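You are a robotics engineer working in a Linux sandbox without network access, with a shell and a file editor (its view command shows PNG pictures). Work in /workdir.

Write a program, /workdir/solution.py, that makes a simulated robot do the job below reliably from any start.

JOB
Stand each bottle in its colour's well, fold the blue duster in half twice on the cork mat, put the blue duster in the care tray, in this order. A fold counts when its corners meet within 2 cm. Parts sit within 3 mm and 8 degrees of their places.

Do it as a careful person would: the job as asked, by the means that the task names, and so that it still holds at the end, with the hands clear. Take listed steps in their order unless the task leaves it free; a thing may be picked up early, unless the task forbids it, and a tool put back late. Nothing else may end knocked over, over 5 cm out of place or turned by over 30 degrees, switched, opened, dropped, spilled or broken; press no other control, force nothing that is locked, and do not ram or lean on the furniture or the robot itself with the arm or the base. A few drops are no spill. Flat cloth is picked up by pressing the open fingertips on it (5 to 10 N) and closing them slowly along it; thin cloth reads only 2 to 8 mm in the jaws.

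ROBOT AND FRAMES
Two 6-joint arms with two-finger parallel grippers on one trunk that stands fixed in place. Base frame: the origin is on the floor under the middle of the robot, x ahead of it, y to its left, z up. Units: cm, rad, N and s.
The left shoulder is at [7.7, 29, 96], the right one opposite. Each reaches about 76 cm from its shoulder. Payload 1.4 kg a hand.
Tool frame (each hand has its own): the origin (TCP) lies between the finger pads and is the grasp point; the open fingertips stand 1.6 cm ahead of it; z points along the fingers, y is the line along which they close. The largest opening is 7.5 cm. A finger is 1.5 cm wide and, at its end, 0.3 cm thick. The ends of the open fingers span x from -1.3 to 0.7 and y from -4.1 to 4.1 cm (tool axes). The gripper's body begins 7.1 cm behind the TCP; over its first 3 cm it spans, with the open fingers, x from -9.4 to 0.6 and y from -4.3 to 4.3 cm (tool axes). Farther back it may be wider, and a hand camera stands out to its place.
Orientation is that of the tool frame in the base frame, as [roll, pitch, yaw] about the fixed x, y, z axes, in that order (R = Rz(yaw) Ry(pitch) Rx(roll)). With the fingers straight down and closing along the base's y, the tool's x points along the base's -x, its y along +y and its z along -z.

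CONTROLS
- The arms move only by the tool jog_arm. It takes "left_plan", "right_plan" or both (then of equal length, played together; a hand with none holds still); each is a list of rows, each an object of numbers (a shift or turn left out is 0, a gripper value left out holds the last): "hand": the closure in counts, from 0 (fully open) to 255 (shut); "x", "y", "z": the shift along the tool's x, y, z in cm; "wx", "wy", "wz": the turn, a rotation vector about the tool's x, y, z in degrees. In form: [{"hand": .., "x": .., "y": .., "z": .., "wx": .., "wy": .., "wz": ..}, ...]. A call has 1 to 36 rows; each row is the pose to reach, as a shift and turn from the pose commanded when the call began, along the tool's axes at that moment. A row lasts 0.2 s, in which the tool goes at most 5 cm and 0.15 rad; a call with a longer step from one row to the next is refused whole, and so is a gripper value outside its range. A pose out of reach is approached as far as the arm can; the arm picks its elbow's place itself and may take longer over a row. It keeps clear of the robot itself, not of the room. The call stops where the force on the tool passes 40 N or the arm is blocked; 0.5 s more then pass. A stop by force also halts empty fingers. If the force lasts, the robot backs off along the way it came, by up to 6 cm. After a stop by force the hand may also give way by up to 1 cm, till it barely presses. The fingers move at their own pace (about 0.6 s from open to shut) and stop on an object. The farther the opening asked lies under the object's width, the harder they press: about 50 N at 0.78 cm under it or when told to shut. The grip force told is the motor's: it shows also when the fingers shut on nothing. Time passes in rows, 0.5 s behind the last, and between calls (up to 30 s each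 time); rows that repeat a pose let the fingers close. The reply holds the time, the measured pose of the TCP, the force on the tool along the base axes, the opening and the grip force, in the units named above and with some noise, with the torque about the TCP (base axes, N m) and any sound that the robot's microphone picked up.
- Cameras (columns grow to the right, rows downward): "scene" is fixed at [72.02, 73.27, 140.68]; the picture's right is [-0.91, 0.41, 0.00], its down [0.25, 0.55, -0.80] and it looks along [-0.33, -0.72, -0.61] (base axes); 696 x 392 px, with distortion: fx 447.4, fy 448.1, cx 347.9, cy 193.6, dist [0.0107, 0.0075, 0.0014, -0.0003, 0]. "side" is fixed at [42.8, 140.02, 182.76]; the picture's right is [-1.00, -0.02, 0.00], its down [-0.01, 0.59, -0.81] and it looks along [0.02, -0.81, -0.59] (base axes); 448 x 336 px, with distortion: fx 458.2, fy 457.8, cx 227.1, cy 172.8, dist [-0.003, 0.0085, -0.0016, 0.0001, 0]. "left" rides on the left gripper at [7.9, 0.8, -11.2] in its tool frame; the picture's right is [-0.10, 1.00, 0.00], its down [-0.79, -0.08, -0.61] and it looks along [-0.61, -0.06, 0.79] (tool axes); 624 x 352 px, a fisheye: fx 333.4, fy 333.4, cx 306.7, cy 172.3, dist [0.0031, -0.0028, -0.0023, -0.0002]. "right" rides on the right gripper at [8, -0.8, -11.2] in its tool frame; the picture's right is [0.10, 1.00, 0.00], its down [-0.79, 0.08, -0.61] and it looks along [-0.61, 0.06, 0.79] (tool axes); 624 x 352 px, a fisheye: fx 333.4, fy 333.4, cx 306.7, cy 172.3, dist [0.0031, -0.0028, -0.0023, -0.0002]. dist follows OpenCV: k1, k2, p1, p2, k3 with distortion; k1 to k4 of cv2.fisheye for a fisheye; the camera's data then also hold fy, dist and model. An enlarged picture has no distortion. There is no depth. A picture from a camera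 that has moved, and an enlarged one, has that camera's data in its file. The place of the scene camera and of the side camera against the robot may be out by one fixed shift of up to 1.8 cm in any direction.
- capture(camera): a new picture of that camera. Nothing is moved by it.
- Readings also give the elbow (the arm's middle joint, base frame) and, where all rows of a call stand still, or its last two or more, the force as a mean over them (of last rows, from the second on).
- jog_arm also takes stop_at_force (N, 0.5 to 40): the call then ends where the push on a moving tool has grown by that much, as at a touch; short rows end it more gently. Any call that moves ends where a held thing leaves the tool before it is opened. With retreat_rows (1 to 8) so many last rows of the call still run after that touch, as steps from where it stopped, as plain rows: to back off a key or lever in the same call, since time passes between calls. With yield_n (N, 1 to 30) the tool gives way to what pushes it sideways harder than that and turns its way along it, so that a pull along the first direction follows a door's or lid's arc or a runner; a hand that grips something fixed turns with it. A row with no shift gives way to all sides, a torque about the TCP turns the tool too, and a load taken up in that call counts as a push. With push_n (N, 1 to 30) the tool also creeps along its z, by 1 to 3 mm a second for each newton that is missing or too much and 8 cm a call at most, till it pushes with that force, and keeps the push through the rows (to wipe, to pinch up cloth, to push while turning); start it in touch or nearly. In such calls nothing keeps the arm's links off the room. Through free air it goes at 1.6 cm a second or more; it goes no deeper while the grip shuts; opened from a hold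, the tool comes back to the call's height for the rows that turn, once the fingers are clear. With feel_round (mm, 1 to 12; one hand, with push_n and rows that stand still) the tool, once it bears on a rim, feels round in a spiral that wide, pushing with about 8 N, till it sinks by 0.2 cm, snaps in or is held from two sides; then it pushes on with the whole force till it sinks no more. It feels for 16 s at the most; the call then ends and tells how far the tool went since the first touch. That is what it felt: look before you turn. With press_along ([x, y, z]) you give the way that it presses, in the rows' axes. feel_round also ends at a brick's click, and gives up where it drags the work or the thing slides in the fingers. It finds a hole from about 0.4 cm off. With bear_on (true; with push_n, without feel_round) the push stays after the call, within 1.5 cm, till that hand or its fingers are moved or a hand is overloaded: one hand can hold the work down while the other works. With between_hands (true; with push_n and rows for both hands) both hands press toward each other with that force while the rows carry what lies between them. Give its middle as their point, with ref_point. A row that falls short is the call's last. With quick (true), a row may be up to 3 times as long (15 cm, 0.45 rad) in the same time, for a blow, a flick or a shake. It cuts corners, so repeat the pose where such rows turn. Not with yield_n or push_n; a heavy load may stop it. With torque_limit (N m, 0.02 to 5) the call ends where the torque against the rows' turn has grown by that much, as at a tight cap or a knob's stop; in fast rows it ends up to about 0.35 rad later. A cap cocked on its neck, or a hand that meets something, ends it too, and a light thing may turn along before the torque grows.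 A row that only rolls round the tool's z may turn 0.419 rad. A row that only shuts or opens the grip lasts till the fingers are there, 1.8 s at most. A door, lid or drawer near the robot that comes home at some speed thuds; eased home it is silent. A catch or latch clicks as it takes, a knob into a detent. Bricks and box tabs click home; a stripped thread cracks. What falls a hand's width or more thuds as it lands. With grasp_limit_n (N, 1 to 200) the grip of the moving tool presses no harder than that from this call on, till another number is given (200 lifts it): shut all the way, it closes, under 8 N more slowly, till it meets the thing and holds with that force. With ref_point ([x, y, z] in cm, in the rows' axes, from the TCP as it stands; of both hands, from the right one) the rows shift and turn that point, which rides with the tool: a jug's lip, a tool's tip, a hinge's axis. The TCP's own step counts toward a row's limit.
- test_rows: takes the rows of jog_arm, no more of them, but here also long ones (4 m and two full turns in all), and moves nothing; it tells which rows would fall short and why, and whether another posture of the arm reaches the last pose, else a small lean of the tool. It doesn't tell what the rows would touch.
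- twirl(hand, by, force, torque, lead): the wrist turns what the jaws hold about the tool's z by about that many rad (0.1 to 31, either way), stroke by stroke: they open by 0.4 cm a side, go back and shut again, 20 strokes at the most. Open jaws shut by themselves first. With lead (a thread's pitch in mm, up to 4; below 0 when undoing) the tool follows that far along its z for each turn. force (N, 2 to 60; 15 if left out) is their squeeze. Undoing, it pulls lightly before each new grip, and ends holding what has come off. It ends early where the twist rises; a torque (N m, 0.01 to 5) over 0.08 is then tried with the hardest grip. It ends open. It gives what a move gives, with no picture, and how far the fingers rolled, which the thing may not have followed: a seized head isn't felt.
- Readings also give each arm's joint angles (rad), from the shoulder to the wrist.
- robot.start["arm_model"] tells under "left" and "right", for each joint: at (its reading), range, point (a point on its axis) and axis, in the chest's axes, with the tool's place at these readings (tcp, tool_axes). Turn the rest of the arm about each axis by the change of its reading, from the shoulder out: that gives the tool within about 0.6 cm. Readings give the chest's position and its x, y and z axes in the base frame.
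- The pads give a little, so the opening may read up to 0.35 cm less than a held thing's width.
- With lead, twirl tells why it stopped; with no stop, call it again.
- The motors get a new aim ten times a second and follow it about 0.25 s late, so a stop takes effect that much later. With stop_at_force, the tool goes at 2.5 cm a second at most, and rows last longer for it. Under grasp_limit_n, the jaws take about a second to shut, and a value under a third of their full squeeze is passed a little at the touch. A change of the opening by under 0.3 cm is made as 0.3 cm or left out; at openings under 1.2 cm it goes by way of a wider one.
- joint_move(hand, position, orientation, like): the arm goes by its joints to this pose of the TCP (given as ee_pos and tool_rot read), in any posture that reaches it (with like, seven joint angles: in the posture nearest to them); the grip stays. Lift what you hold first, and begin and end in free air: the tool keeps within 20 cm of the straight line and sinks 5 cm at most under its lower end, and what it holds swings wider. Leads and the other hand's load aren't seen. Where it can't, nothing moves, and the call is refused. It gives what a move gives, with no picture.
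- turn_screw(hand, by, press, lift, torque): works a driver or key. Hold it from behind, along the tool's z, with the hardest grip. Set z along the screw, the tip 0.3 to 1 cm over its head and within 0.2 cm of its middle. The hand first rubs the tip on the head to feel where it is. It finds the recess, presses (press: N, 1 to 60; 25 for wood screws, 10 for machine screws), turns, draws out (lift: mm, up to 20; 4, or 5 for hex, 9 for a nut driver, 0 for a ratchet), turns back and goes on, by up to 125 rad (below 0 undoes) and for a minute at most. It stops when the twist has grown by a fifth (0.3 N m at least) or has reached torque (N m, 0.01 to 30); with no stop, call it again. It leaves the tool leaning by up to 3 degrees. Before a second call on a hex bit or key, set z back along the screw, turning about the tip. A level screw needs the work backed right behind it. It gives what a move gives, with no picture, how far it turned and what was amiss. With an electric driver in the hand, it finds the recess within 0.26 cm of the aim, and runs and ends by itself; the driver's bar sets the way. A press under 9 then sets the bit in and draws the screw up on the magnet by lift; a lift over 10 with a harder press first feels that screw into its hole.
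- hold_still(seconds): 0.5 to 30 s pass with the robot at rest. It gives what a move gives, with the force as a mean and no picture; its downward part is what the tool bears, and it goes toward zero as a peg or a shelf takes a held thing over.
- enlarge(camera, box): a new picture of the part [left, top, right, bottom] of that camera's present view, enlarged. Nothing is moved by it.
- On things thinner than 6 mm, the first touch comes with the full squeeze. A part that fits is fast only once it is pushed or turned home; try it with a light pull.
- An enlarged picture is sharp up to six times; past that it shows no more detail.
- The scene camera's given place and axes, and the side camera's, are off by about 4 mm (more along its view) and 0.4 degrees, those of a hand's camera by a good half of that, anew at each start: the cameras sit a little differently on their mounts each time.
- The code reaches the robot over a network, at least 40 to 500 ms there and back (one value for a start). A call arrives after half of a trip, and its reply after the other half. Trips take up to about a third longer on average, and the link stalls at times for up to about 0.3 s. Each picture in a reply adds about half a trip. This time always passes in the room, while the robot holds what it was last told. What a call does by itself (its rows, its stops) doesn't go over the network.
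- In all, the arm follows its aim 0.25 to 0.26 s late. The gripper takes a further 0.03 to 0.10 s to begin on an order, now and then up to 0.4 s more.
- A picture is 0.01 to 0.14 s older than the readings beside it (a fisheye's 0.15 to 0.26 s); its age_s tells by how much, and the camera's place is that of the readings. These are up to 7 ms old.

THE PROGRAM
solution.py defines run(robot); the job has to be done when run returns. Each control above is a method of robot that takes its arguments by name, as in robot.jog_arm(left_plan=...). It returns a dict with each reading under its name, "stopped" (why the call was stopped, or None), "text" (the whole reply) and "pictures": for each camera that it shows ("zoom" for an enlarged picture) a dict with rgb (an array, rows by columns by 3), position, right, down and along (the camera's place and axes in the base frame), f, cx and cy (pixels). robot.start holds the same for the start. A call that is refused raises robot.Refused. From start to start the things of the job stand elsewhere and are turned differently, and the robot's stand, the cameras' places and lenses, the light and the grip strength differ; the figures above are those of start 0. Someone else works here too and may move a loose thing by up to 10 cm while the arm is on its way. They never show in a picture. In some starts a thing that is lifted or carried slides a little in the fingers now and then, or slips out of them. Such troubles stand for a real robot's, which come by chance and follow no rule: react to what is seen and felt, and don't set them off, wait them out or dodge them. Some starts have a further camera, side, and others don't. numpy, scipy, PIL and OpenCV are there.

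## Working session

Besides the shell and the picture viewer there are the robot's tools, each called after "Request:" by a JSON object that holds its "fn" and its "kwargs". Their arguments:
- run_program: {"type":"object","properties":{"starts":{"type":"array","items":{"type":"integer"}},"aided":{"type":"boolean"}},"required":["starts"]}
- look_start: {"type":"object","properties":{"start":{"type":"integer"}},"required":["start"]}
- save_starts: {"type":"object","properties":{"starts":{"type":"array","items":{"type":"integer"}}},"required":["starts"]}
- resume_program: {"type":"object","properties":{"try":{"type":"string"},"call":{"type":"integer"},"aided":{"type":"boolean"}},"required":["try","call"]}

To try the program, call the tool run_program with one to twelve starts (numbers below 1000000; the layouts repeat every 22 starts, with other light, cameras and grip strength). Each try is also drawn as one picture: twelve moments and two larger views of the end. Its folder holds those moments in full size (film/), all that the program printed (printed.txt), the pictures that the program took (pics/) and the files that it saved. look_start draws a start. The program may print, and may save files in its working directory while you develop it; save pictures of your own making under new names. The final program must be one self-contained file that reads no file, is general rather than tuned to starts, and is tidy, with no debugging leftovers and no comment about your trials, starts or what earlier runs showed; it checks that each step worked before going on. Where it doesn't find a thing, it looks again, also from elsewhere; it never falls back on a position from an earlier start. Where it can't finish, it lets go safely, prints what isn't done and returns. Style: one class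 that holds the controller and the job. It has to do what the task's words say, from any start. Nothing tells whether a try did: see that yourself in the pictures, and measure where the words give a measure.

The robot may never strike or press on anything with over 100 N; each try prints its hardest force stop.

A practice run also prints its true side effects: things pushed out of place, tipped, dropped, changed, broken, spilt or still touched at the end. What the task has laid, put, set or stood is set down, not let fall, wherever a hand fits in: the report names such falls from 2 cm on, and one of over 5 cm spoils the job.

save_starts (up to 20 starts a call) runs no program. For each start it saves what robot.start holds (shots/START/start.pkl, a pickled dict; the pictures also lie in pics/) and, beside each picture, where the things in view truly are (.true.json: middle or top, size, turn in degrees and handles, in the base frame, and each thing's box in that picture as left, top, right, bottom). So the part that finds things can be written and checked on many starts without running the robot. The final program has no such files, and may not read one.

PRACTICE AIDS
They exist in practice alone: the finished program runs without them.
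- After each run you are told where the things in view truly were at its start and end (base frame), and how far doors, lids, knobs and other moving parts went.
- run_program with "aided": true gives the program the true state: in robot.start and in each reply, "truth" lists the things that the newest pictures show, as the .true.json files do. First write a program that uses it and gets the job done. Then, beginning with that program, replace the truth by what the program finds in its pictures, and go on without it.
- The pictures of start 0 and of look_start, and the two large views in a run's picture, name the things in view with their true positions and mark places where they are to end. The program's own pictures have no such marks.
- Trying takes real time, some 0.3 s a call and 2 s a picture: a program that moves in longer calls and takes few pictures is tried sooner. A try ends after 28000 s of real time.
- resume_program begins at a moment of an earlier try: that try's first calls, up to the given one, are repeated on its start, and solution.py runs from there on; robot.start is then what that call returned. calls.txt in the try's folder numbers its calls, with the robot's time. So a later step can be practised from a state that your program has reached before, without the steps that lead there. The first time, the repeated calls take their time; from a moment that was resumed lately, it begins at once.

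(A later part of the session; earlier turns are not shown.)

```bash
cd /workdir; cat src/50_duster.py src/60_fold.py
```

```text
    # ------------------------------------------------------------ seeing the duster

    def duster_votes(self, view, grid):
        """For cells on the mat's plane: 1 where a view shows the duster, -1 where it shows none."""
        rgb = np.nan_to_num(sample(view.rgb, project(view, at_height(grid, self.mat[2] + 0.1))))
        warm, light = warmth(rgb), rgb.sum(-1)
        inside = MAT_SIDE / 2 - abs((grid - self.mat[:2]) @ turn(UP * self.mat_yaw)[:2, :2]).max(-1)
        bare = np.where(inside > 0.3, warm > 0.06, (warm > -0.07) & (light > 220) & (light < 560))
        return (warm < -0.08).astype(np.float32) - bare

    def look_at_duster(self, hands=("left",)):
        """Map the duster from the fixed cameras and these hands' cameras."""
        grid = plane_grid(self.duster_place, 34, MAP_STEP)
        around = at_height(rectangle(self.duster_place, 0, 50), self.mat[2])
        views = [self.look_closer(name, around) for name in self.fixed]
        views += [self.look(hand) for hand in hands]
        votes = np.array([self.duster_votes(view, grid) for view in views])
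        mask = ndimage.binary_opening((votes.max(0) > 0) & (votes.min(0) >= 0), iterations=2)
        parts, count = ndimage.label(mask)
        if count == 0:
            return None
        mask = ndimage.binary_fill_holes(parts == 1 + np.bincount(parts[mask])[1:].argmax())
        return make_map(grid, mask, ~votes.any(0), views)

    def overlook(self, hand, point):
        """A pose from which a hand's camera sees the place past its own fingers."""
        base = self.arms[hand].base[:2]
        place = base + unit(point - base) * np.clip(norm(point - base) - 19, 20, 42)
        place[1] = min(place[1], -8) if hand == "right" else max(place[1], 12)
        return self.reachable(hand, at_height(place, self.mat[2] + 29), 0.2)

    def survey_duster(self, keeper=None):
        """Stand back and map the duster; look from elsewhere too where a part is hidden.

        The `keeper` is a hand that goes on holding it."""
        free = [hand for hand in HANDS if hand != keeper]
        for attempt, hands in enumerate((free[:1], free[:1], free)):
            place = self.work_place() + [6, DUSTER_SIDE / 2] if keeper else self.duster_place
            self.travel({hand: self.overlook(hand, place) if hand in hands
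                         else self.lookout(hand, 0.1) for hand in free}, FULL_OPENING)
            duster = self.look_at_duster(hands)
            if duster is not None:
                self.duster_place = duster.middle
                if keeper or duster.hidden < 3 or attempt == 2:
                    return duster
        raise Unfinished("the duster was not found")

    def shift_seen(self, hand, duster, point):
        """How far a hand's camera sees the duster's outline near a point off the map's, or None
        if it isn't there any more."""
        reach, half = 6, 25
        votes = self.duster_votes(self.look(hand), plane_grid(point, half * MAP_STEP, MAP_STEP))
        mapped = duster.depth_at(plane_grid(point, (half + reach) * MAP_STEP, MAP_STEP)) > 0
        match = cv2.matchTemplate(2 * mapped.astype(np.float32) - 1, votes, cv2.TM_CCORR)
        match /= abs(votes).sum() + 1
        shifts = -plane_grid(np.zeros(2), reach * MAP_STEP, MAP_STEP)
        best = (match - 0.01 * norm(shifts) ** 2).argmax()
        self.note("seen", hand, shifts.reshape(-1, 2)[best], match.flat[best], match[reach, reach])
        there = mapped[reach:-reach, reach:-reach]
        if match.flat[best] > 0.9:
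            return shifts.reshape(-1, 2)[best]
        return np.zeros(2) if (votes[there] < 0).mean() < 0.2 else None

    def sight_corner(self, hand, guess, inward, reach):
        """A corner of the duster as this hand's camera sees it."""
        grid = plane_grid(guess, reach + 4, MAP_STEP)
        corner = fit_corner(self.duster_votes(self.look(hand), grid), grid, guess, inward, 3.0, reach)
        self.note("SIGHT", hand, corner.place - self.mat[:2], corner.place - guess, np.degrees(wrap(bearing(corner.inward) - bearing(inward))), "%.3f" % corner.wrong)
        return corner

    # ------------------------------------------------------------ pinching the duster

    def on_mat(self, place, height=0.0):
        return at_height(place, self.mat[2] + height)

    def pinch_stances(self, spots, holding=()):
        """The stances in which hands pinch at their spots, or None if there are none. A hand
        that is `holding` the duster keeps its fingertips in place and leans to make room."""
        places = [{hand: self.tip(hand) for hand in holding} for _ in range(2)]
        wishes = {hand: self.stance(hand) for hand in holding}
        for hand, spot in spots.items():
            outward = self.outward(hand, spot.anchor)
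            facing = outward + wrap(bearing(spot.inward) + np.pi / 2 - outward, np.pi)
            places[0][hand] = self.on_mat(spot.anchor - spot.inward * spot.width / 2, 1.5)
            places[1][hand] = self.on_mat(spot.anchor + 0.5 * direction(outward), -0.5)
            wishes[hand] = upright(facing if spot.facing is None else spot.facing)
        stances, lack = self.stances_for(places, wishes, level=spots)
        self.note("stances", {h: np.degrees(v).round() for h, v in stances.items()}, lack, *[np.degrees(wishes[h][2]) for h in spots])
        fit = all(norm(stances[hand][:2]) < 1.05 and abs(stances[hand][2] - wishes[hand][2]) < 0.85
                  for hand in spots)
        return stances if fit and lack < 0.9 else None

    def hover(self, places, height, stances):
        """Poses that hold hands' fingertips over places on the mat."""
        return {hand: self.tip_pose(self.on_mat(place, height), stances[hand])
                for hand, place in places.items()}

    def press(self, hand, spot):
        """Bear on the duster and shut the fingers, with the outer one doing the sliding.

        The wrist is turned against the give that the push causes in it."""
        (position, axes), tip, arm = self.pose(hand), self.tip(hand), self.arms[hand]
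        wrist = forward(arm, inverse(arm, position, axes)[0])[2][3]
        hinge = at_height(across(direction(self.outward(hand, wrist))), 0)
        spin = -WRIST_GIVE * PINCH_FORCE * (np.cross(tip - wrist, UP) @ hinge) * hinge
        swing, down = np.cross(spin, position - wrist), (self.mat[2] - 0.8 - tip[2]) * UP
        closing = unit(axes[:2, 1])
        slide = at_height(closing * np.sign(closing @ spot.inward), 0) * spot.slide / 2
        rows = [make_row((down * sunk + swing * braced) @ axes, spin * braced @ axes, spot.width)
                for sunk, braced in ((0.4, 0), (0.7, 0.1), (1, 0.5), (1, 1), (1, 1))]
        for opening in np.linspace(spot.width, 0, int(spot.width / 0.55) + 1)[1:]:
            rows.append(make_row((down + swing + slide * (spot.width - opening)) @ axes,
                                 spin @ axes, opening))
        self.jog({hand: rows}, push_n=PINCH_FORCE, press_along=(-UP @ axes).tolist(), grasp_limit_n=200)
        self.set_fingers([hand], 0)
        return swing, spin

    def ease_up(self, braces, height):
        """Take back the push and the wrists' turn of a pinch, and lift by about this height."""
        plans = {}
        for hand, (swing, spin) in braces.items():
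            axes = self.pose(hand)[1]
            plans[hand] = [make_row(part * ((height + 2) * UP - swing) @ axes, -part * spin @ axes)
                           for part in (0.33, 0.67, 1)]
        self.jog(plans)

    def pinch(self, spots, stances, duster, lift=2.5):
        """Pinch the duster at a spot for each hand and lift it a little. Tells whether all hold it."""
        for hand in stances.keys() - spots.keys():
            if norm(stances[hand] - self.stance(hand)) > 0.05:
                self.move({hand: [self.tip_pose(self.tip(hand), stances[hand])]})
        places = {}
        for hand, spot in spots.items():
            closing = unit(stance_axes(stances[hand])[:2, 1])
            places[hand] = spot.anchor - closing * np.sign(closing @ spot.inward) * spot.width / 2
        above = self.stances_for([{hand: self.on_mat(places[hand], 7) for hand in spots}], stances, stances)[0]
        self.travel(self.hover(places, 7, above), max(spot.width for spot in spots.values()))
        for hand in spots:
            shift = self.shift_seen(hand, duster, places[hand])
            if shift is None or norm(self.tip(hand)[:2] - places[hand]) > 4:
                return False
            places[hand] += shift
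        for height in (2.0, 0.9):
            self.move({hand: [pose] for hand, pose in self.hover(places, height, stances).items()}, speed=2.5)
        if any(norm(self.tip(hand) - self.on_mat(places[hand])) > 3.5 for hand in spots):
            return False
        braces = {}
        for hand, spot in spots.items():
            self.note("tip off", hand, self.tip(hand) - self.on_mat(places[hand]), self.stance(hand))
            braces[hand] = self.press(hand, spot)
            self.note("pressed", hand, self.tip(hand) - self.on_mat(spot.anchor))
        self.ease_up(braces, lift)
        self.note("lifted", *[self.opening(hand) for hand in spots], *[self.tip(h) - self.on_mat(p.anchor) for h, p in spots.items()])
        return self.holds_duster(*spots)

    def try_pinch(self, spots, duster, lift=2.5, holding=()):
        stances = self.pinch_stances(spots, holding)
        self.planned(duster, spots)
        return stances is not None and self.pinch(spots, stances, duster, lift)

    def holds_duster(self, *hands):
        return all(0.06 < self.opening(hand) < 2.5 for hand in hands)

    def sweep(self, lanes, way, path, wishes, speed=2.5):
        """Lead fingertips side by side along a way, through distances from their lanes' starts
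        and heights over the mat."""
        return self.lead({hand: [self.on_mat(start + distance * way, height) for distance, height in path]
                          for hand, start in lanes.items()}, wishes, speed)

    def release(self, wipes, opening=2.5):
        """Open hands, stroke the tips that they held flat by these shifts, and lift them clear."""
        stances = {hand: self.stance(hand) for hand in wipes}
        self.set_fingers(wipes, opening)
        self.lead({hand: [self.tip(hand) + at_height(wipe, 0), self.tip(hand) + at_height(1.2 * wipe, 6)]
                   for hand, wipe in wipes.items()}, stances, speed=2.5)

    def let_go(self, hands):
        """Set down what these hands may hold of the duster, open them and lift them clear."""
        holders = [hand for hand in hands if self.holds_duster(hand)]
        self.sweep({hand: self.tip(hand)[:2] for hand in holders}, AHEAD, [(0, 1.5)], None)
        if low := [hand for hand in hands if self.tip(hand)[2] < self.mat[2] + 5]:
            self.release({hand: 2 * AHEAD * (hand in holders) for hand in low}, 4.5)

    # ------------------------------------------------------------ opening and folding the duster

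    def work_place(self):
        """Where the open duster's near right corner belongs: on the mat, with all in reach."""
        corner = rectangle(self.mat, self.mat_yaw, MAT_SIDE - 2.6)[0]
        return np.array([max(corner[0], self.arms["right"].base[0] + 28), corner[1]])

    def hang(self, wishes):
        """Lift the duster clear of the mat, square it to the robot and pull it taut.

        Returns the span between the hands, or 0 if only one holds it."""
        tips = np.array([self.tip(hand) for hand in wishes])
        first, half = tips.mean(0), (tips[0] - tips[-1]) * [0.5, 0.5, 0]
        last = self.on_mat(self.work_place() + [-6, DUSTER_SIDE / 2], DUSTER_SIDE + 3.5)
        spin = UP * wrap(np.pi / 2 - bearing(half))
        self.lead({hand: [first + (last - first) * [part ** 2, part, np.sin(part * np.pi / 2)]
                          + side * turn(spin * part) @ half for part in (0.25, 0.5, 0.75, 1)]
                   for hand, side in zip(wishes, (1, -1))}, wishes)
        if self.holds_duster(*HANDS):
            half = np.array([0, 0.7 * DUSTER_SIDE, 0])
            self.lead({"left": [last + half], "right": [last - half]}, wishes, stop_at_force=6)
        return norm(self.tip("left") - self.tip("right")) * self.holds_duster(*HANDS)

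    def draw_out(self, wishes):
        """Hang the duster up and draw it out over the mat, away from the robot.

        Returns the starts of the hands' lanes, at the duster's near edge."""
        span = self.hang(wishes) - 0.7
        if idle := [hand for hand in HANDS if not self.holds_duster(hand)]:
            self.travel({hand: self.lookout(hand, 0.1) for hand in idle}, FULL_OPENING)
        right = self.work_place() + [0, np.clip((DUSTER_SIDE - span) / 2, 1.5, 4)]
        lanes = {"left": right + [0, max(span, 12)], "right": right}
        lanes = {hand: lanes[hand] for hand in HANDS if hand not in idle}
        self.sweep(lanes, AHEAD, [(-5.5, 28), (0, 21.5), (14, 8), (21, 3.8), (DRAWN_OUT, 3)], wishes, 3.5)
        self.duster_place = self.work_place() + DUSTER_SIDE / 2
        return lanes

    def take_tip(self, hand, duster, cost, holding):
        """Pinch the best tip of the outline that the hand can reach. Tells whether there was one."""
        for tip in tips_by(duster, cost)[:3]:
            spots = {hand: spot_at_tip(duster, tip)}
            apart = all(norm(spots[hand].anchor - self.tip(other)[:2]) > 8 for other in holding)
            if stances := apart and self.pinch_stances(spots, holding):
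                self.planned(duster, spots)
                self.pinch(spots, stances, duster, 1.5)
                return True
        return False

    def spread(self, duster, keeper):
        """Hang the duster up by two tips and draw it out. Returns the hand that still holds it.

        What hangs lowest and then trails is a corner. The free hand takes that, and the other
        lets go in its turn, till the two hold the ends of one edge."""
        if keeper:
            hand, held = HANDS[keeper == "left"], self.tip(keeper)
            order = keeper, hand
            for again in (False, True):
                duster = self.survey_duster(keeper) if again else duster
                if (not self.take_tip(hand, duster, lambda p: p[:, 0] + 0.15 * abs(p[:, 1] - held[1]), [keeper])
                        or self.holds_duster(hand)):
                    break
        else:
            order = "right", "left"
            for hand, side in zip(order, (1, -1)):
                self.take_tip(hand, duster, lambda p: 0.5 * p[:, 0] + side * p[:, 1],
                              list(filter(self.holds_duster, HANDS)))
        holders = list(filter(self.holds_duster, HANDS))
        if not holders:
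            return None
        spin = wrap(np.pi / 2 - bearing(self.tip("left") - self.tip("right"))) * (len(holders) - 1)
        if len(holders) == 1:
            other = HANDS[holders == ["left"]]
            self.travel({other: self.lookout(other, 0.1)}, FULL_OPENING)
        self.draw_out({hand: upright(np.clip(self.stance(hand)[2] + spin, -1.2, 1.2)) for hand in holders})
        holders = list(filter(self.holds_duster, order))
        self.let_go(holders[:-1])
        return holders[-1] if holders else None

    def fold_in_half(self, duster, corners):
        """Hang the duster by two corners, draw it out, and bring them back onto the other two.

        Tells whether it came to that."""
        sides = dict(zip(HANDS, (1, -1)))
        spots = {hand: scoop(corner.place, corner.inward, facing=bearing(corner.inward) + sides[hand] * np.pi / 2)
                 for hand, corner in corners.items()}
        if not self.try_pinch(spots, duster):
            return False
        wishes = {hand: upright(side * 1.05) for hand, side in sides.items()}
        lanes = self.draw_out(wishes)
        self.stage("drawn")
        span = norm(lanes["left"] - lanes["right"]) if self.holds_duster(*HANDS) else 0
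        if abs(span - CORNERS_APART) > 1.7:
            return False
        self.sweep(lanes, AHEAD, [(21.5, 8), (17, 12.5), (11.5, 9), (4.7, 4.8)], wishes)
        under = {hand: self.sight_corner(hand, lanes[hand] + [-1.5, side * 1.8], unit([1, -side]), 4.0)
                 for hand, side in sides.items()}
        self.stage("hover")
        edge = under["left"].place - under["right"].place
        if not (self.holds_duster(*HANDS) and abs(norm(edge) - DUSTER_SIDE + 0.5) < 1.6
                and max(corner.wrong for corner in under.values()) < 0.06):
            self.sweep(lanes, AHEAD, [(11.5, 9), (17, 12.5), (21.5, 8), (DRAWN_OUT, 3)], wishes)
            return False
        along, middle = unit(edge), under["right"].place + edge / 2
        ahead = -across(along)
        lanes = {hand: middle + side * along * span / 2 for hand, side in sides.items()}
        wishes = {hand: upright(bearing(ahead) + side * np.pi / 4) for hand, side in sides.items()}
        for point in self.v["place1"]:
            self.sweep(lanes, ahead, [point], wishes, 1.5)
        self.stage("placed")
        self.release({hand: self.v["wipe1"] * unit(side * along - ahead) for hand, side in sides.items()}, self.v["open1"])
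        self.duster_place = middle + ahead * DUSTER_SIDE / 4
        return True

    def fold_strip(self, duster, box):
        """Take the halved duster by its right end and bring that onto the left end."""
        right = corner_of(duster, box.corner, unit(box.ahead + box.left)).place
        left = corner_of(duster, box.corner + box.size[1] * box.left, unit(box.ahead - box.left)).place
        ahead, facing = box.ahead, bearing(box.ahead)
        spine = box.corner + (box.size[0] - 2) * ahead
        if not (self.try_pinch({"right": scoop(right, unit(ahead + box.left), 3.7, 5, facing - np.pi / 4)}, duster, 1.5)
                and self.try_pinch({"left": scoop(spine, box.left, 3.1, 5, facing)}, duster, 1.5, ["right"])):
            return
        offsets = {"left": (spine - right) @ ahead + 0.7, "right": 2.3}
        wishes = dict.fromkeys(HANDS, np.r_[-0.5 * box.left, facing])

        def carry(path, stances):
            self.sweep({"left": left + offsets["left"] * ahead + 0.7 * -box.left,
                        "right": left + offsets["right"] * ahead}, -box.left, path, stances)

        carry([(21.5, 8), (17, 13)], {hand: (wishes[hand] + self.stance(hand)) / 2 for hand in HANDS})
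        self.stage("apex")
        carry([(12.5, 9.5), (8.0, 5.7)], wishes)
        seen = self.sight_corner("right", left, unit(ahead - box.left), 2.0)
        self.stage("hover2")
        if seen.wrong < 0.06:
            left = seen.place
        carry([self.v["place2"]], wishes)
        self.stage("placed2")
        self.release(dict.fromkeys(HANDS, 4.5 * box.left))
        self.duster_place = left + (ahead - box.left) * DUSTER_SIDE / 4

    def stow(self, duster, box):
        """Take the folded duster by its last crease and draw it over the rim into the tray."""
        crease = box.corner + box.ahead * box.size[0] * self.v["part3"]
        if not self.try_pinch({"right": scoop(crease, box.left, self.v["bite3"], 5, bearing(box.ahead))}, duster, 1.5):
            return
        start = self.tip("right")[:2]
        self.sweep({"right": start}, -box.left, [(3, 3), (9, 6)], {"right": self.stance("right")})
        self.find_tray([self.look(name) for name in self.fixed])
        self.stage("lifted3")
        way = -across(direction(self.tray.yaw))
        wishes = {"right": upright(self.tray.yaw)}
        self.sweep({"right": self.tray.bed}, way, [(-12, 6)], wishes)
        self.sweep({"right": self.tray.bed}, way, [(-7.5, 5), (-4, 2.6), (self.v["end3"], 2.2)], wishes)
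        self.duster_place = self.tray.bed
        self.stage("in3")
        self.release({"right": self.v["wipe3"] * way}, 3.0)
        self.stage("done3")
        return True

    def fold_and_stow_duster(self):
        folds, keeper = 0, None
        for _ in range(self.rounds):
            if not keeper:
                self.let_go(HANDS)
            duster = self.survey_duster(keeper)
            box = box_of(duster)
            self.note("BOX", folds, keeper, box.corner - self.mat[:2], np.degrees(bearing(box.ahead)), box.size, box.filled)
            if folds == 2 and abs(box.size - HALF_SIDE).max() < 2.5:
                self.save()
                if self.stow(duster, box):
                    return
            elif folds and abs(box.size - [HALF_SIDE, DUSTER_SIDE - 0.5]).max() < 2:
                self.save()
                self.fold_strip(duster, box)
                folds = 2
            elif not folds and (corners := clean_edge(duster)):
                self.let_go(HANDS)
                self.save()
                folds, keeper = int(self.fold_in_half(duster, corners)), None
            else:
                folds, keeper = 0, self.spread(duster, keeper)
        raise Unfinished("the duster could not be folded and put in the tray")
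```

```bash
cd /workdir; cat dev/harness.py dev/dg.py dev/cp.py dev/maps.py dev/mock.py dev/shorts.py
```

```text
import sys,pickle,time,traceback,os; sys.path.insert(0,'/workdir/dev')
from job import *
np.set_printoptions(precision=2,suppress=True,linewidth=200)
def fmt(v):
    if isinstance(v,(float,np.floating)): return f'{v:.2f}'
    if isinstance(v,dict): return '{'+', '.join(f'{k}: {fmt(x)}' for k,x in v.items())+'}'
    if isinstance(v,(tuple,list)): return '('+', '.join(fmt(x) for x in v)+')'
    return str(v)
class Spy:
    def __init__(s,robot,n=0):
        s.r=robot; s.start=robot.start; s.Refused=robot.Refused; s.n=n; s.truth={}; s.f=open('log.txt','w'); s.t=0; s.see(robot.start); s.calls=[('start',{},{k:v for k,v in robot.start.items() if k!='pictures'})]
    def see(s,rep):
        for t in rep.get('truth') or []: s.truth[t['name']]=dict(s.truth.get(t['name'],{}),**t,n=s.n)
    def __getattr__(s,name):
        def call(**k):
            s.n+=1
            rep=getattr(s.r,name)(**k); s.see(rep); s.t=rep.get('t',s.t)
            s.calls.append((name,k,{a:b for a,b in rep.items() if a!='pictures'}))
            if name in('capture','enlarge'): s.f.write(f"  #{s.n} {name} {k['camera']}\n")
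            else:
                hs=[h for h in HANDS if h+'_plan' in k or k.get('hand')==h] or HANDS
                o={a:b for a,b in k.items() if not a.endswith('_plan') and a!='press_along'}
                s.f.write(f"  #{s.n} t{rep.get('t')} {name} n={len(k.get(hs[0]+'_plan',[]))} {o or ''} "+' | '.join(f"{h[0]} {rep[h+'_ee_pos']} F{rep[h+'_contact_force']} w{rep[h+'_gripper_width']}" for h in hs)+(f" STOP {rep['stopped']}" if rep.get('stopped') else '')+''.join(' SHORT '+l[:5]+l[l.find('(row'):][:110] for l in rep['text'].split('\n') if 'out of reach' in l)+''.join(' LEANT '+l[:150] for l in rep['text'].split('\n') if 'leant' in l)+''.join(' SND '+l for l in rep['text'].split('\n') if 'sound' in l.lower() or 'hear' in l.lower())+'\n')
            s.f.flush(); return rep
        return call
class Dev(CareKitJob):
    def note(s,*v):
        s.robot.f.write(' '.join(fmt(x) for x in v)+'\n'); s.robot.f.flush()
    def T(s,name,key='centre'):
        return np.array(s.robot.truth[name][key],float)+s.off
    def get_bearings(s):
        super().get_bearings()
        s.off=s.mat-np.array(s.robot.truth['cork mat']['top']) if 'cork mat' in s.robot.truth else np.zeros(3)
    def corners(s,say=True):
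        t=s.robot.truth['blue duster']; k=np.array(t['own_corners'])+s.off
        if say: s.note('TRUE corners',(k-s.mat).round(1).tolist(),'open',t.get('lies_open'),'top',t.get('top_z'),'sides',norm(k-np.roll(k,-1,0)).round(1),'n',t['n'])
        return k
    def look_at_duster(s,*a,**k):
        m=super().look_at_duster(*a,**k)
        if m is not None and 'blue duster' in s.robot.truth:
            s.note('MAP',s.robot.n,'area',m.area,'hidden',m.hidden); s.dump_map(m,s.corners())
        elif m is not None: s.note('MAP',s.robot.n,'area',m.area,'hidden',m.hidden); s.dump_map(m,None)
        return m
    def dump_map(s,m,k):
        tops=[np.nan_to_num(sample(v.rgb,project(v,at_height(plane_grid(m.grid[170,170],34,.1),s.mat[2]+.1)))).clip(0,255).astype(np.uint8) for v in m.views]
        s.last_map=f'map{s.robot.n:03d}.pkl'
        pickle.dump(dict(mask=np.packbits(m.mask),unseen=np.packbits(m.mask),shape=m.mask.shape,mat=np.r_[m.grid[170,170],s.mat[2]],corners=k,cams=[(v.name,v.position) for v in m.views],tops=[cv2.imencode('.jpg',t,[1,95])[1] for t in tops],truth=s.robot.truth.get('blue duster')),open(f'map{s.robot.n:03d}.pkl','wb'))
    def planned(s,m,spots):
        d=pickle.load(open(s.last_map,'rb')); d['spots']={**d.get('spots',{}),**{h:dict(vars(p),place=p.anchor-p.inward*p.width/2) for h,p in spots.items()}}; pickle.dump(d,open(s.last_map,'wb'))
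    def grips(s,tag,hands):
        if 'blue duster' not in s.robot.truth: return
        k=s.corners(False)
        s.note(tag,*[f"{h} w{s.opening(h)} corner{norm(k-s.tip(h)).argmin()} d{norm(k-s.tip(h)).min():.1f}" for h in hands])
    def pinch(s,spots,*a,**k):
        ok=super().pinch(spots,*a,**k); s.note('PINCH',ok,*[f'{h} w{s.opening(h)}' for h in spots]); return ok
    def snap(s,name='scene',hands=HANDS,drop=36):
        p=np.array([s.tip(h) for h in hands]); s.look_closer(name,np.r_[p+[0,5,5],p+[0,-5,5],p+[0,5,-drop],p+[0,-5,-drop]])
    def hang(s,*a):
        r=super().hang(*a); s.grips('HUNG span %.1f'%r,a[0]); return r
    def stage(s,name,cam='scene',at=None,size=MAT_SIDE):
        at=s.tray.bed if name in('in3','done3') else at
        s.look_closer(cam,at_height(rectangle(s.mat if at is None else at,0,size),s.mat[2]))
        s.note('STAGE',name,s.robot.n,*[(s.tip(h)-s.mat).round(1) for h in HANDS])
        if 'blue duster' in s.robot.truth: s.corners()
    def save(s,tag=''):
        d={k:v for k,v in s.__dict__.items() if k!='robot' and not callable(v)}
        d=pickle.loads(pickle.dumps(d))
        for v in list(d['views'].values()): v.rgb=v.rgb.astype(np.float16)
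        for l in d['edges_seen'].values():
            for v,e in l:
                if not any(v is w for w in d['views'].values()): v.rgb=None
        d['state']={k:v for k,v in d['state'].items() if k!='pictures'}
        pickle.dump((d,s.robot.n,s.robot.truth),open(f'ck{s.robot.n}{tag}.pkl','wb')); s.note('CHECKPOINT',s.robot.n,tag)
def restore(cls,fn,robot=None):
    d,n,truth=pickle.load(open(fn,'rb')); j=cls.__new__(cls); j.__dict__.update(d)
    for v in j.views.values(): v.rgb=v.rgb.astype(np.float32)
    if robot is not None: j.robot=Spy(robot,n); j.robot.truth={**truth,**j.robot.truth}; j.state=robot.start if 'left_ee_pos' in robot.start else j.state
    else: j.robot=SimpleNamespace(truth=truth,f=sys.stdout,n=n)
    return j
def guarded(job,f):
    t=time.time()
    try: f(); job.note('END ok',job.robot.t,time.time()-t)
    except Exception: job.note(traceback.format_exc()); print(traceback.format_exc()[-70:])
    pickle.dump(job.robot.calls,open('calls.pkl','wb'))

def resume(cls,robot,table):
    st=int(os.getcwd().split('start')[-1].split('_')[0]); return restore(cls,'/workdir/runs/'+table[st],robot)

def start_no(): return int(os.getcwd().split('start')[-1].split('_')[0])

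def pop():
    q=open('/workdir/queue.txt').read().strip().split('\n'); open('/workdir/queue.txt','w').write('\n'.join(q[1:])+'\n'); return eval(q[0])

def close(j,h,tag,size=5):
    p=j.tip(h); ax=j.pose(h)[1]; j.views[h].tool=j.reading(h)
    pic=j.robot.enlarge(camera=h,box=[200,90,420,214]) if h=='left' else j.robot.enlarge(camera=h,box=[196,90,416,214])
    k=j.corners(False); d=k-p; near=np.argsort(norm(d)); near=[i for i in near if norm(d[i])<7]
    u=unit(ax[:2,1]); j.note('STAGE',tag,'w',j.opening(h),'tip',(p-j.mat).round(1),*[f'c{i} y{d[i,:2]@u:.1f} x{d[i,:2]@across(u):.1f} z{k[i,2]-j.mat[2]:.1f}' for i in sorted(near)])
from t import *
import re
for d in sorted(glob.glob(f'/workdir/runs/{sys.argv[1]}*'),key=lambda d:int(d.split('start')[-1].split('_')[0])):
    out=[]
    for l in open(d+'/log.txt'):
        l=l.strip()
        if l.startswith('BOX'): out.append('\n B'+l.split()[1]+l.split()[2][0]+' '+re.sub(r'\s+',' ',l[l.rfind('['):]))
        elif l.startswith('PINCH'): out.append(l.replace('PINCH ','P').replace('left ','l').replace('right ','r').replace('True','+').replace('False','-'))
        elif l.startswith('HUNG'): out.append(re.sub(r' w[\d.]+','',l).replace('HUNG span ','H').replace('left corner','l').replace('right corner','r'))
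        elif l.startswith('SIGHT'): out.append('S'+re.sub(r'\s+',' ',l[l.rfind('['):]))
        elif l.startswith('STAGE'): out.append(l.split()[1])
        elif l.startswith(('BOTTLES','EXP','END')): out.append(l)
        elif 'STOP' in l and 'stop_at_force' not in l: out.append('STOP'+l.split()[0]+l[l.find('STOP')+4:][:40])
        elif 'SHORT' in l: out.append('short'+l.split()[0])
    print('==',d.split('/')[-1],' '.join(out))
from callpics import *
ims=[]; cols=int(sys.argv[3]); w=1600//cols; h=int(w*.58); lim=int(sys.argv[4]) if len(sys.argv)>4 else 99
for r in sys.argv[1].split(','):
    for d in sorted(glob.glob(f'/workdir/runs/{r}')):
        got=sorted(sum([before(os.path.basename(d),tag) for tag in sys.argv[2].split(',')],[]))[:lim]
        for n,f,l in got: ims.append(label(fit(np.clip(pic(f)['rgb']*1.25,0,255).astype(np.uint8),w,h),f"s{d.split('start')[-1]} {n} "+' '.join(l.split()[:2])))
sheet(ims,cols=cols,w=w)
from t import *
def load_map(f):
    d=pickle.load(open(f,'rb')); n=d['shape'][0]*d['shape'][1]
    for k in('mask','unseen'): d[k]=np.unpackbits(d[k])[:n].reshape(d['shape']).astype(bool)
    d['tops']=[cv2.imdecode(t,1) for t in d['tops']]; d['grid']=plane_grid(d['mat'],34,.2); d['file']=f; return d
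def px(d,p): return tuple(int(round(a)) for a in (np.asarray(p)[:2]-d['mat'][:2]+34)*10)
def show(im,crop=90): return np.ascontiguousarray(im[crop:-crop,crop:-crop].transpose(1,0,2)[::-1,::-1])
def draw(d,k=0,outline=True,extra=None,crop=90):
    im=np.clip(d['tops'][k]*1.35,0,255).astype(np.uint8)
    if outline:
        for c in cv2.findContours(d['mask'].astype(np.uint8),cv2.RETR_EXTERNAL,cv2.CHAIN_APPROX_NONE)[0]: cv2.polylines(im,[c*2],True,(255,255,255),1)
    if d['corners'] is not None:
        for p,col in zip(d['corners'],((255,0,0),(0,255,0),(255,255,0),(255,0,255))): cv2.circle(im,px(d,p),4,col,-1)
    for h,p in d.get('spots',{}).items():
        cv2.line(im,px(d,p['place']-p['inward']*p['width']/2),px(d,p['place']+p['inward']*p['width']/2),(0,0,0) if h=='left' else (255,128,0),3)
    if extra: extra(d,im)
    return label(show(im,crop),d['file'].split('/')[-2].split('_')[1].replace('start','s')+' '+d['file'][-7:-4]+' '+str((d['truth'] or {}).get('lies_open','')))
if __name__=='__main__':
    fs=sorted(sum([glob.glob(f'/workdir/runs/{p}*/map*.pkl') for p in sys.argv[1].split(',')],[])); cols=int(sys.argv[2]); ks=[int(k) for k in (sys.argv[3] if len(sys.argv)>3 else '0').split(',')]
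    sheet([draw(d,k,outline=len(sys.argv)<5) for d in map(load_map,fs) for k in ks],cols=cols,w=min(500,1600//cols))
"""Dry run of the duster steps on an ideal robot, with synthetic maps."""
from harness import *
import glob
class Fake:
    def __init__(s,st): s.st=dict(st); s.f=open('/tmp/mock.log','w'); s.n=0; s.truth={}; s.t=0; s.calls=[]
    def jog_arm(s,**k):
        s.n+=1; rows=0
        for h in HANDS:
            if h+'_plan' in k:
                P=k[h+'_plan']; rows=len(P); r=P[-1]; R=Rotation.from_euler('xyz',s.st[h+'_tool_rot']).as_matrix()
                d=np.array([r['x'],r['y'],r['z']])
                if 'stop_at_force' in k: d=d*0.11
                s.st[h+'_ee_pos']=(np.array(s.st[h+'_ee_pos'])+R@d).tolist()
                s.st[h+'_tool_rot']=Rotation.from_matrix(R@turn(np.radians([r['wx'],r['wy'],r['wz']]))).as_euler('xyz').tolist()
                if 'hand' in r: s.st[h+'_gripper_width']=max(.2,7.5*(1-r['hand']/255))
        s.t+=.2*rows+.7; s.st=dict(s.st,stopped=None,text=''); return s.st
class M(Dev):
    def look(s,n): return s.views[n]
    def look_closer(s,n,p): return s.views[n]
    def shift_seen(s,*a): return np.zeros(2)
    def save(s): pass
    def planned(s,*a): pass
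    def find_tray(s,*a): return True
    def stage(s,n,*a,**k): print('  ',n,round(s.robot.t),*[(s.tip(h)-s.mat).round(1) for h in HANDS],*[np.degrees(s.stance(h)).round() for h in HANDS])
    def move(s,paths,**k):
        w=min(s.margin(h,p) for h in paths for p in paths[h]); n=len(next(iter(paths.values())))
        g=min(s.gaps({h:paths[h][i] for h in paths}).min() for i in range(n))
        if w<0.04 or g<2: print('     tight: margin %.2f gap %.1f'%(w,g),[f.name for f in traceback.extract_stack()[-5:-1]])
        return super().move(paths,**k)
    def sight_corner(s,h,guess,inward,reach): return SimpleNamespace(place=guess,inward=inward,wrong=0.01)
    def note(s,*v):
        if v[0] in('stances','BOX'): print('      ',*[fmt(x) for x in v])
    def look_at_duster(s,hands):
        g=plane_grid(s.duster_place,34,.2); w=s.work_place(); P=s.script.pop(0)
        if len(P)==2: c,size=P; P=np.array(c)+(SQUARE+.5)*size
        mask=cv2.fillPoly(np.zeros(g.shape[:2],np.uint8),[((np.array(P)+w-g[0,0])/.2).round().astype(np.int32)],1)>0
        return make_map(g,mask,mask&False,[])
def dry(v,ck='018_start4',mat=None):
    j=restore(M,sorted(glob.glob(f'/workdir/runs/{ck}/ck*'),key=lambda f:int(f.split('ck')[-1][:-4]))[0]); j.robot=Fake(j.state); j.v=v; j.rounds=9
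    if mat is not None:
        d=np.array(mat)-j.mat[:2]; j.mat[:2]+=d; j.tray.bed+=d; j.tray.middle+=d; j.duster_place=j.mat[:2].copy()
        for b in j.bottles.values(): b[:2]+=d
    j.script=[[(20,8),(14,17),(20,27),(25,17)],[(2,14),(20,-2),(27,3),(27,27),(20,30)],[(-2,0),(28,0),(28,25),(1,25)],[(-2,29.3),(28,29.3),(28,4),(1,4)],((-2,0),(26,29.2)),((0,0),(14.4,29.3)),((0,15),(14.4,14.3)),((-6,-26),(14.4,14.3))]
    t=time.time(); j.fold_and_stow_duster(); print('sim',j.robot.t,'cpu',time.time()-t)
from harness import *
import glob,re
for d in sorted(glob.glob(f'/workdir/runs/{sys.argv[1]}*')):
    try: calls=pickle.load(open(d+'/calls.pkl','rb'))
    except Exception: continue
    cks=sorted(glob.glob(d+'/ck*')) or sorted(glob.glob('/workdir/runs/051_start3/ck*')); j=restore(Dev,cks[0])
    for h in HANDS: j.errors[h]=j.errors[h]*0
    for n,(name,k,rep) in enumerate(calls):
        if name!='jog_arm': continue
        L=[l for l in rep['text'].split('\n') if 'out of reach' in l]
        if 'blocked' in (rep['stopped'] or ''): L=[('left ' if 'left' in rep['stopped'] else 'right')+'(row: blocked; short by 0']
        for l in L:
            h=l[:5].strip(); j.state=rep; p=j.pose(h); q=inverse(j.arms[h],*p)[0]
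            A,B=(j.body(x,j.pose(x),j.opening(x)) for x in (h,'left' if h=='right' else 'right'))
            G=norm(A[0][:,None]-B[0])-A[1][:,None]-B[1]; a,b=np.unravel_index(G.argmin(),G.shape)
            print(d[-7:].strip('_t'),n,h[0],re.search(r'\(row[^:]*: (.*?); short by ([\d.]+)',l).groups(),p[0].round(),'st',np.degrees(j.stance(h)).round(),'q',q[1:].round(2),'m%d %.2f'%(j.margins(h,p).argmin(),j.margin(h,p)),'gap %.1f'%G.min(),a,b)
print(j.arms['right'].range.T)
```

```bash
cd /workdir; cat src/40_bottles.py
```

```text
    # ------------------------------------------------------------ bottles and wells

    def search_well(self, colour, views, centre, half, step):
        """The best match of a coloured ring at the tray's height, and how much of it shows."""
        grid = at_height(plane_grid(centre, half + 4, step), self.bench + TRAY_HEIGHT)
        radius = norm(plane_grid(np.zeros(2), 4, step))
        ring = (radius > RING_RADII[0]) & (radius < RING_RADII[1])
        around = ~ring & (radius > 1.2) & (radius < 3.6)
        template = (ring / ring.sum() - around / around.sum()).astype(np.float32)
        scores = [cv2.filter2D(shows_colour(sample(view.rgb, project(view, grid)), colour)
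                               .astype(np.float32), -1, template) for view in views]
        best = np.argmax(sum(np.maximum(score, 0) for score in scores))
        return grid.reshape(-1, 3)[best], max(score.flat[best] for score in scores)

    def find_well(self, colour, views):
        """Look for a well's ring and note its place. Tells whether it was seen."""
        place, score = self.search_well(colour, views, self.mat - [0, 20, 0], 45, 0.25)
        if score > 0.25:
            self.wells[colour] = self.search_well(colour, views, place, 0.5, 0.05)[0]
        return score > 0.25

    def search_fallen(self, colour, views):
        """The foot and the axis of the best match of a lying bottle, and its scores."""
        grid = at_height(plane_grid(self.mat - [0, 20, 0], 45, 0.3), self.bench + 3)
        shares = sum(shows_colour(sample(view.rgb, project(view, grid)), colour) * 1.0 for view in views)
        label = self.ground(grid.reshape(-1, 3)[ndimage.uniform_filter(shares, 11).argmax()])
        matches = []
        for axis in at_height(direction(np.arange(0, 2 * np.pi, 0.15)).T, 0):
            feet = at_height(plane_grid(label - np.mean(LABEL_SPAN) * axis, 3, 0.3), label[2] + BOTTLE_RADIUS)
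            matches.append((*match_bottle(colour, views, feet, axis), axis))
        return max(matches, key=lambda match: match[1].sum())

    def find_bottle(self, colour, views):
        """Look for a bottle and note where it stands or lies. Tells whether it was seen."""
        feet = at_height(plane_grid(self.mat - [0, 20, 0], 42, 0.3), self.bench + TRAY_FLOOR / 2)
        foot, scores = match_bottle(colour, views, feet, UP)
        self.lying.pop(colour, None)
        if colour in self.dropped:
            end, lying_scores, axis = self.search_fallen(colour, views)
            self.note("fallen?", scores, lying_scores, foot, end, axis)
            if lying_scores.sum() > scores.sum() and lying_scores.max() > 0.45:
                end, axis, _ = fit_rims(colour, views, bottle_rim, end, axis, [0.6, 0.6, 0.2, 0.08])
                self.lying[colour] = end, unit(axis * [1, 1, 0])
                self.bottles.pop(colour, None)
                return True
        if scores.max() > 0.45:
            foot = at_height(foot, self.bench + TRAY_FLOOR) if colour in self.seated else self.ground(foot)
            self.bottles[colour] = fit_rims(colour, views, bottle_rim, foot, UP, [0.6, 0.6, 0.2, 1e-3])[0]
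        return scores.max() > 0.45

    def find_tray(self, views):
        """Find the wells, by their rings or the bottles in them, and from these the tray.

        Tells whether all were seen."""
        for colour in COLOURS:
            if not (self.find_bottle if colour in self.seated else self.find_well)(colour, views):
                return False
            if colour in self.seated:
                self.wells[colour] = at_height(self.bottles[colour], self.bench + TRAY_HEIGHT)
        rings = np.array(list(self.wells.values()))[:, :2]
        middle = rings.mean(0)
        if norm(rings - middle).max() > 9:
            return False
        away = across(np.linalg.svd(rings - middle)[2][0])
        away *= np.sign(away @ middle)
        self.tray = SimpleNamespace(middle=middle - WELLS_FROM_TRAY_MIDDLE * away,
                                    bed=middle - WELLS_FROM_TRAY_BED * away, yaw=bearing(away))
        return True

    def find_kit(self, views, held=None):
        """Find the tray and the bottles. Tells whether all were seen."""
        loose = [colour for colour in COLOURS if colour not in self.seated and colour != held]
        return self.find_tray(views) and all(self.find_bottle(colour, views) for colour in loose)

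    def seek_kit(self):
        """Look for bottles and tray, from more and more places till all are found."""
        for heading in (None, 0.3, -0.1, 0.7):
            if heading is not None:
                self.travel({"right": self.lookout("right", heading)}, FULL_OPENING)
            if norm(self.views["right"].tool[0] - self.reading("right")[0]) > 0.5:
                self.look("right")
            if self.find_kit([*map(self.look, self.fixed), self.views["right"]]):
                return
        raise Unfinished("a bottle or its well was not found")

    def room(self, pose, opening, colour):
        """Least gap between the right hand and all but one bottle, less for want of reach."""
        gap = self.clearance(*self.body("right", pose, opening), ignore=colour)
        return min(gap, 1.5) + 20 * min(self.margin("right", pose) - 0.12, 0)

    def best_hold(self, colour, foot, tilt):
        """The roomiest pose of this lean round a bottle standing at `foot`, and its merit."""
        point, options = foot + BOTTLE_GRASP_HEIGHT * UP, []
        for aside in (0, 0.2, -0.2, 0.4, -0.4, 0.65, -0.65, 1.0, -1.0):
            axes = tool_axes(self.outward("right", point) + aside, tilt)
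            places = point, point + CARRY_HEIGHT * UP, point - STAND_OFF * axes[:, 2]
            room = min(self.room((place, axes), BOTTLE_OPENING, colour) for place in places)
            options.append((room - 0.5 * abs(aside), (point, axes)))
        return max(options, key=lambda option: option[0])

    def plan_bottle(self, colour):
        """The best lean to take a bottle and to stand it in its well, and its merit."""
        feet = self.bottles[colour], at_height(self.wells[colour], self.bench + TRAY_FLOOR)
        return max((min(self.best_hold(colour, foot, tilt)[0] for foot in feet)
                    - 0.4 * abs(tilt - 0.45), tilt) for tilt in np.arange(0.05, 1.1, 0.1))

    def take_bottle(self, colour, tilt):
        """Come up to a bottle, look again, and grip it. Tells whether it is held."""
        point, axes = self.best_hold(colour, self.bottles[colour], tilt)[1]
        self.travel({"right": (point - STAND_OFF * axes[:, 2], axes)}, BOTTLE_OPENING)
        expected, view = self.bottles[colour], self.look("right")
        self.find_bottle(colour, [view])
        found = self.bottles.get(colour, expected)
        if found is expected or norm(found - expected) > 1.5:
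            self.stand_back(colour)
            return False
        point = self.ground(found) + BOTTLE_GRASP_HEIGHT * UP
        if self.move({"right": [(point, axes)]}, speed=2.5) is None:
            self.settle({"right": (point, axes)}, 0.25)
            self.set_fingers(["right"], 0, grasp_limit_n=BOTTLE_GRIP)
            if self.holds_bottle():
                del self.bottles[colour]
                return True
        self.let_go_of_bottle()
        self.stand_back(colour)
        return False

    def stand_back(self, colour):
        """After a mishap with a bottle, go where the hand's camera overlooks the tray."""
        self.dropped.add(colour)
        self.travel({"right": self.overlook("right", self.tray.middle)}, FULL_OPENING)

    def holds_bottle(self):
        return abs(self.opening("right") - 2 * BOTTLE_RADIUS) < 0.6

    def let_go_of_bottle(self, opening=BOTTLE_OPENING - 0.5):
        self.set_fingers(["right"], opening)
        self.shift("right", -STAND_OFF * self.pose("right")[1][:, 2])

    def carry_bottle(self, goal):
        """Take the held bottle to a pose, low over the bench and round what stands in the way."""
        start = self.pose("right")
        spin = turn_vector(start[1].T @ goal[1])
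        vias = at_height(plane_grid((start[0] + goal[0]) / 2, 12, 4), goal[0][2]).reshape(-1, 3)
        ways = [[via] for via in sorted(vias, key=lambda p: norm(p - start[0]) + norm(p - goal[0]))]
        ways.append([place + BOTTLE_HEIGHT * UP for place in (start[0], goal[0])])
        for way in ways:
            places = np.array([start[0], *way, goal[0]])
            parts = np.r_[0, np.cumsum(norm(np.diff(places, axis=0)))] + 1e-6
            path = [(np.array([np.interp(part, parts, values) for values in places.T]),
                     start[1] @ turn(spin * part / parts[-1]))
                    for part in np.linspace(0, parts[-1], int(parts[-1] / 2.5) + 2)[1:]]
            if all(self.clearance(pose[0][None] - 2 * UP, BOTTLE_RADIUS) > 1.2
                   and self.room(pose, 2 * BOTTLE_RADIUS, None) > 0.3 for pose in path[1:-1]):
                break
        return self.move({"right": path})

    def sight_held_bottle(self, colour, grip):
        """From one picture: the held bottle's foot and axis in tool axes, and the well below."""
        view = self.look("right")
        position, axes = self.pose("right")
        foot, axis, share = fit_rims(colour, [view], bottle_rim, position + axes @ grip[0],
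                                     axes @ grip[1], [0.5, 0.5, 0.7, 0.06])
        girth = at_height(direction(np.arange(0, 2 * np.pi, 0.4)).T, 0) * (BOTTLE_RADIUS + 0.12)
        blank_out(view, np.r_[foot + girth, foot + CAP_SPAN[0] * axis + girth])
        ring = self.search_well(colour, [view], self.wells[colour], 2.0, 0.1)[0]
        ring, _, ring_share = fit_rims(colour, [view], ring_rim, ring, UP, [0.6, 0.6, 0.4, 1e-3])
        self.note("held", (foot - position) @ axes, axis, share, "ring", ring, ring - self.wells[colour], ring_share)
        return ((foot - position) @ axes, axis @ axes), ring if ring_share > 0.15 else None

    def lower_bottle(self, grip, ring):
        """Lower the held bottle into the ring, and up again if it meets the rim. Tells if it's in."""
        axes = self.pose("right")[1]
        lean = np.cross(axes @ grip[1], UP)
        axes = turn(unit(lean) * max(norm(lean) - 0.025, 0)) @ axes

        def step_to(height):
            self.move({"right": [(ring + height * UP - axes @ grip[0], axes)]}, speed=0.7)
            position, turned = self.pose("right")
            self.note("step", height, position + turned @ grip[0] - ring)
            return position + turned @ grip[0] - ring

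        off = step_to(1.4)
        for _ in range(6):
            if norm(off[:2]) < 0.15 and off[2] < 0.8 or norm(off[:2]) > 1:
                break
            off = step_to(max(min(off[2] - 0.4, 0.7), min(off[2], 0.3)))
        depth = TRAY_HEIGHT - TRAY_FLOOR
        if norm(off[:2]) < 0.5 and any(step_to(-1.0)[2] < -0.55 for _ in range(2)):
            if any(step_to(-depth - 0.1)[2] < 0.6 - depth for _ in range(2)):
                return True
        self.shift("right", (1.8 - off[2] + depth) * UP)
        return False

    def bring_bottle(self, colour, tilt, stop_short):
        """Carry the held bottle over the tray's floor, look whether the tray is still there, and
        go on over its well or `stop_short`. Tells whether it is still held."""
        for short in (12, 12, 12 * stop_short):
            floor = at_height(self.wells[colour], self.bench + TRAY_FLOOR)
            point, axes = self.best_hold(colour, floor, tilt)[1]
            point = point + at_height(-short * direction(self.tray.yaw), CARRY_HEIGHT)
            if norm(point - self.pose("right")[0]) > 3:
                self.carry_bottle((point, axes))
                if not self.holds_bottle():
                    return False
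                if short:
                    self.find_kit([self.look(name) for name in self.fixed], colour)
        return True

    def seat_bottle(self, colour, tilt):
        """Carry the held bottle to its well, put it in and let go. Where that fails, or the hand
        lies too flat to see the well, stand it on the tray's floor to be taken anew."""
        up = self.pose("right")[1][2]
        grip = -BOTTLE_GRASP_HEIGHT * up, up
        self.shift("right", CARRY_HEIGHT * UP, speed=2.5)
        for attempt in range(4):
            flat = tilt >= FLATTEST_HOLD or attempt == 3
            if not (self.holds_bottle() and self.bring_bottle(colour, tilt, flat)):
                return self.stand_back(colour)
            grip, ring = self.sight_held_bottle(colour, grip)
            if flat:
                return self.set_bottle_down(colour, grip)
            if ring is not None and self.lower_bottle(grip, ring):
                break
        self.let_go_of_bottle()
        foot, axis, share = fit_rims(colour, [self.look("right")], bottle_rim,
                                     self.ground(ring), UP, [0.5, 0.5, 0.7, 0.01])
        self.note("seated", foot - self.ground(ring), axis, share)
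        if share > 0.3 and norm(foot - self.ground(ring)) < 1.2:
            self.seated.add(colour)
            self.dropped.discard(colour)

    def set_bottle_down(self, colour, grip):
        position, axes = self.pose("right")
        floor = self.ground(position + axes @ grip[0])
        axes = turn(np.cross(axes @ grip[1], UP)) @ axes
        for height in (1.2, -0.2):
            self.move({"right": [(floor + height * UP - axes @ grip[0], axes)]}, speed=1.0)
        self.let_go_of_bottle()
        self.stand_back(colour)

    def hold_on_cap(self, colour):
        """The roomiest pose of the fingers round the cap of a lying bottle."""
        foot, axis = self.lying[colour]
        cap, options = foot + CAP_MIDDLE * axis, []
        for tilt, aside, sign in itertools.product(np.arange(0, 0.95, 0.1), (0, 0.6, -0.6), (1, -1)):
            fingers = tool_axes(self.outward("right", cap) + aside, tilt)[:, 2]
            closing = sign * unit(np.cross(fingers, axis))
            axes = np.c_[np.cross(closing, fingers), closing, fingers]
            room = min(self.room((cap - back * fingers, axes), CAP_OPENING, None) for back in (3, STAND_OFF))
            options.append((room - tilt - 0.2 * abs(aside), (cap - 0.5 * fingers, axes)))
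        return max(options, key=lambda option: option[0])[1]

    def raise_bottle(self, colour):
        """Take a fallen bottle by its cap, lay it in the tray and tip it up onto its foot."""
        point, axes = self.hold_on_cap(colour)
        self.travel({"right": (point - STAND_OFF * axes[:, 2], axes)}, BOTTLE_OPENING)
        if self.find_bottle(colour, [self.look("right")]) and colour in self.lying:
            foot, axis = self.lying[colour]
            cap = foot + CAP_MIDDLE * axis
            if norm(cap - point) < 2.5:
                for back in (3.0, 0.5):
                    self.move({"right": [(cap - back * axes[:, 2], axes)]}, 2.0, CAP_OPENING)
                    self.settle({"right": (cap - back * axes[:, 2], axes)}, 0.25)
                self.set_fingers(["right"], 0, grasp_limit_n=BOTTLE_GRIP)
                if abs(self.opening("right") - 2 * CAP_RADIUS) < 0.6:
                    self.tip_bottle_up(axis)
                self.let_go_of_bottle(CAP_OPENING + 1)
        self.stand_back(colour)

    def tip_bottle_up(self, axis):
        """Carry a bottle that lies along this axis to the tray's floor. There, lift its cap in
        an arc about its foot, with a grip so light that it turns between the fingers."""
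        start, axes = self.pose("right")
        closing = unit(axes[:, 1] - axis * (axes[:, 1] @ axis))
        frame = np.c_[axis, closing, np.cross(axis, closing)]
        ahead = at_height(direction(self.tray.yaw), 0)
        axis = ahead * np.sign(frame[2, 2])
        axes = np.c_[axis, np.cross(UP, ahead), np.cross(axis, np.cross(UP, ahead))] @ frame.T @ axes
        heel = self.ground(self.tray.bed) - 3 * axis

        def held_at(angle, short=0.0):
            along, over = (turn(np.cross(axis, UP) * angle) @ way for way in (axis, UP))
            return heel + (CAP_MIDDLE - short) * along + BOTTLE_RADIUS * over - 0.5 * axes[:, 2], axes

        lift = (TRAY_HEIGHT + 1.5) * UP
        if not self.move({"right": [(start + lift, self.pose("right")[1]), (held_at(0)[0] + lift, axes),
                                    held_at(0.1)]}, speed=2.5):
            self.set_fingers(["right"], 0, grasp_limit_n=PIVOT_GRIP)
            self.move({"right": [held_at(angle, 0.3 * angle) for angle in np.linspace(0.2, np.pi / 2, 12)]},
                      speed=0.8)

    def stand_bottles(self):
        for _ in range(14):
            self.seek_kit()
            self.seated |= {colour for colour, foot in self.bottles.items()
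                            if norm(foot[:2] - self.wells[colour][:2]) < 1.2}
            if len(self.seated) == len(COLOURS):
                return
            if self.lying:
                self.raise_bottle(next(iter(self.lying)))
                continue
            plans = {colour: self.plan_bottle(colour) for colour in COLOURS if colour not in self.seated}
            colour = max(plans, key=lambda c: plans[c][0] - 0.02 * self.bottles[c][0])
            self.note("plans", plans)
            if self.take_bottle(colour, plans[colour][1]):
                self.seat_bottle(colour, plans[colour][1])
        raise Unfinished("a bottle could not be stood in its well")
```

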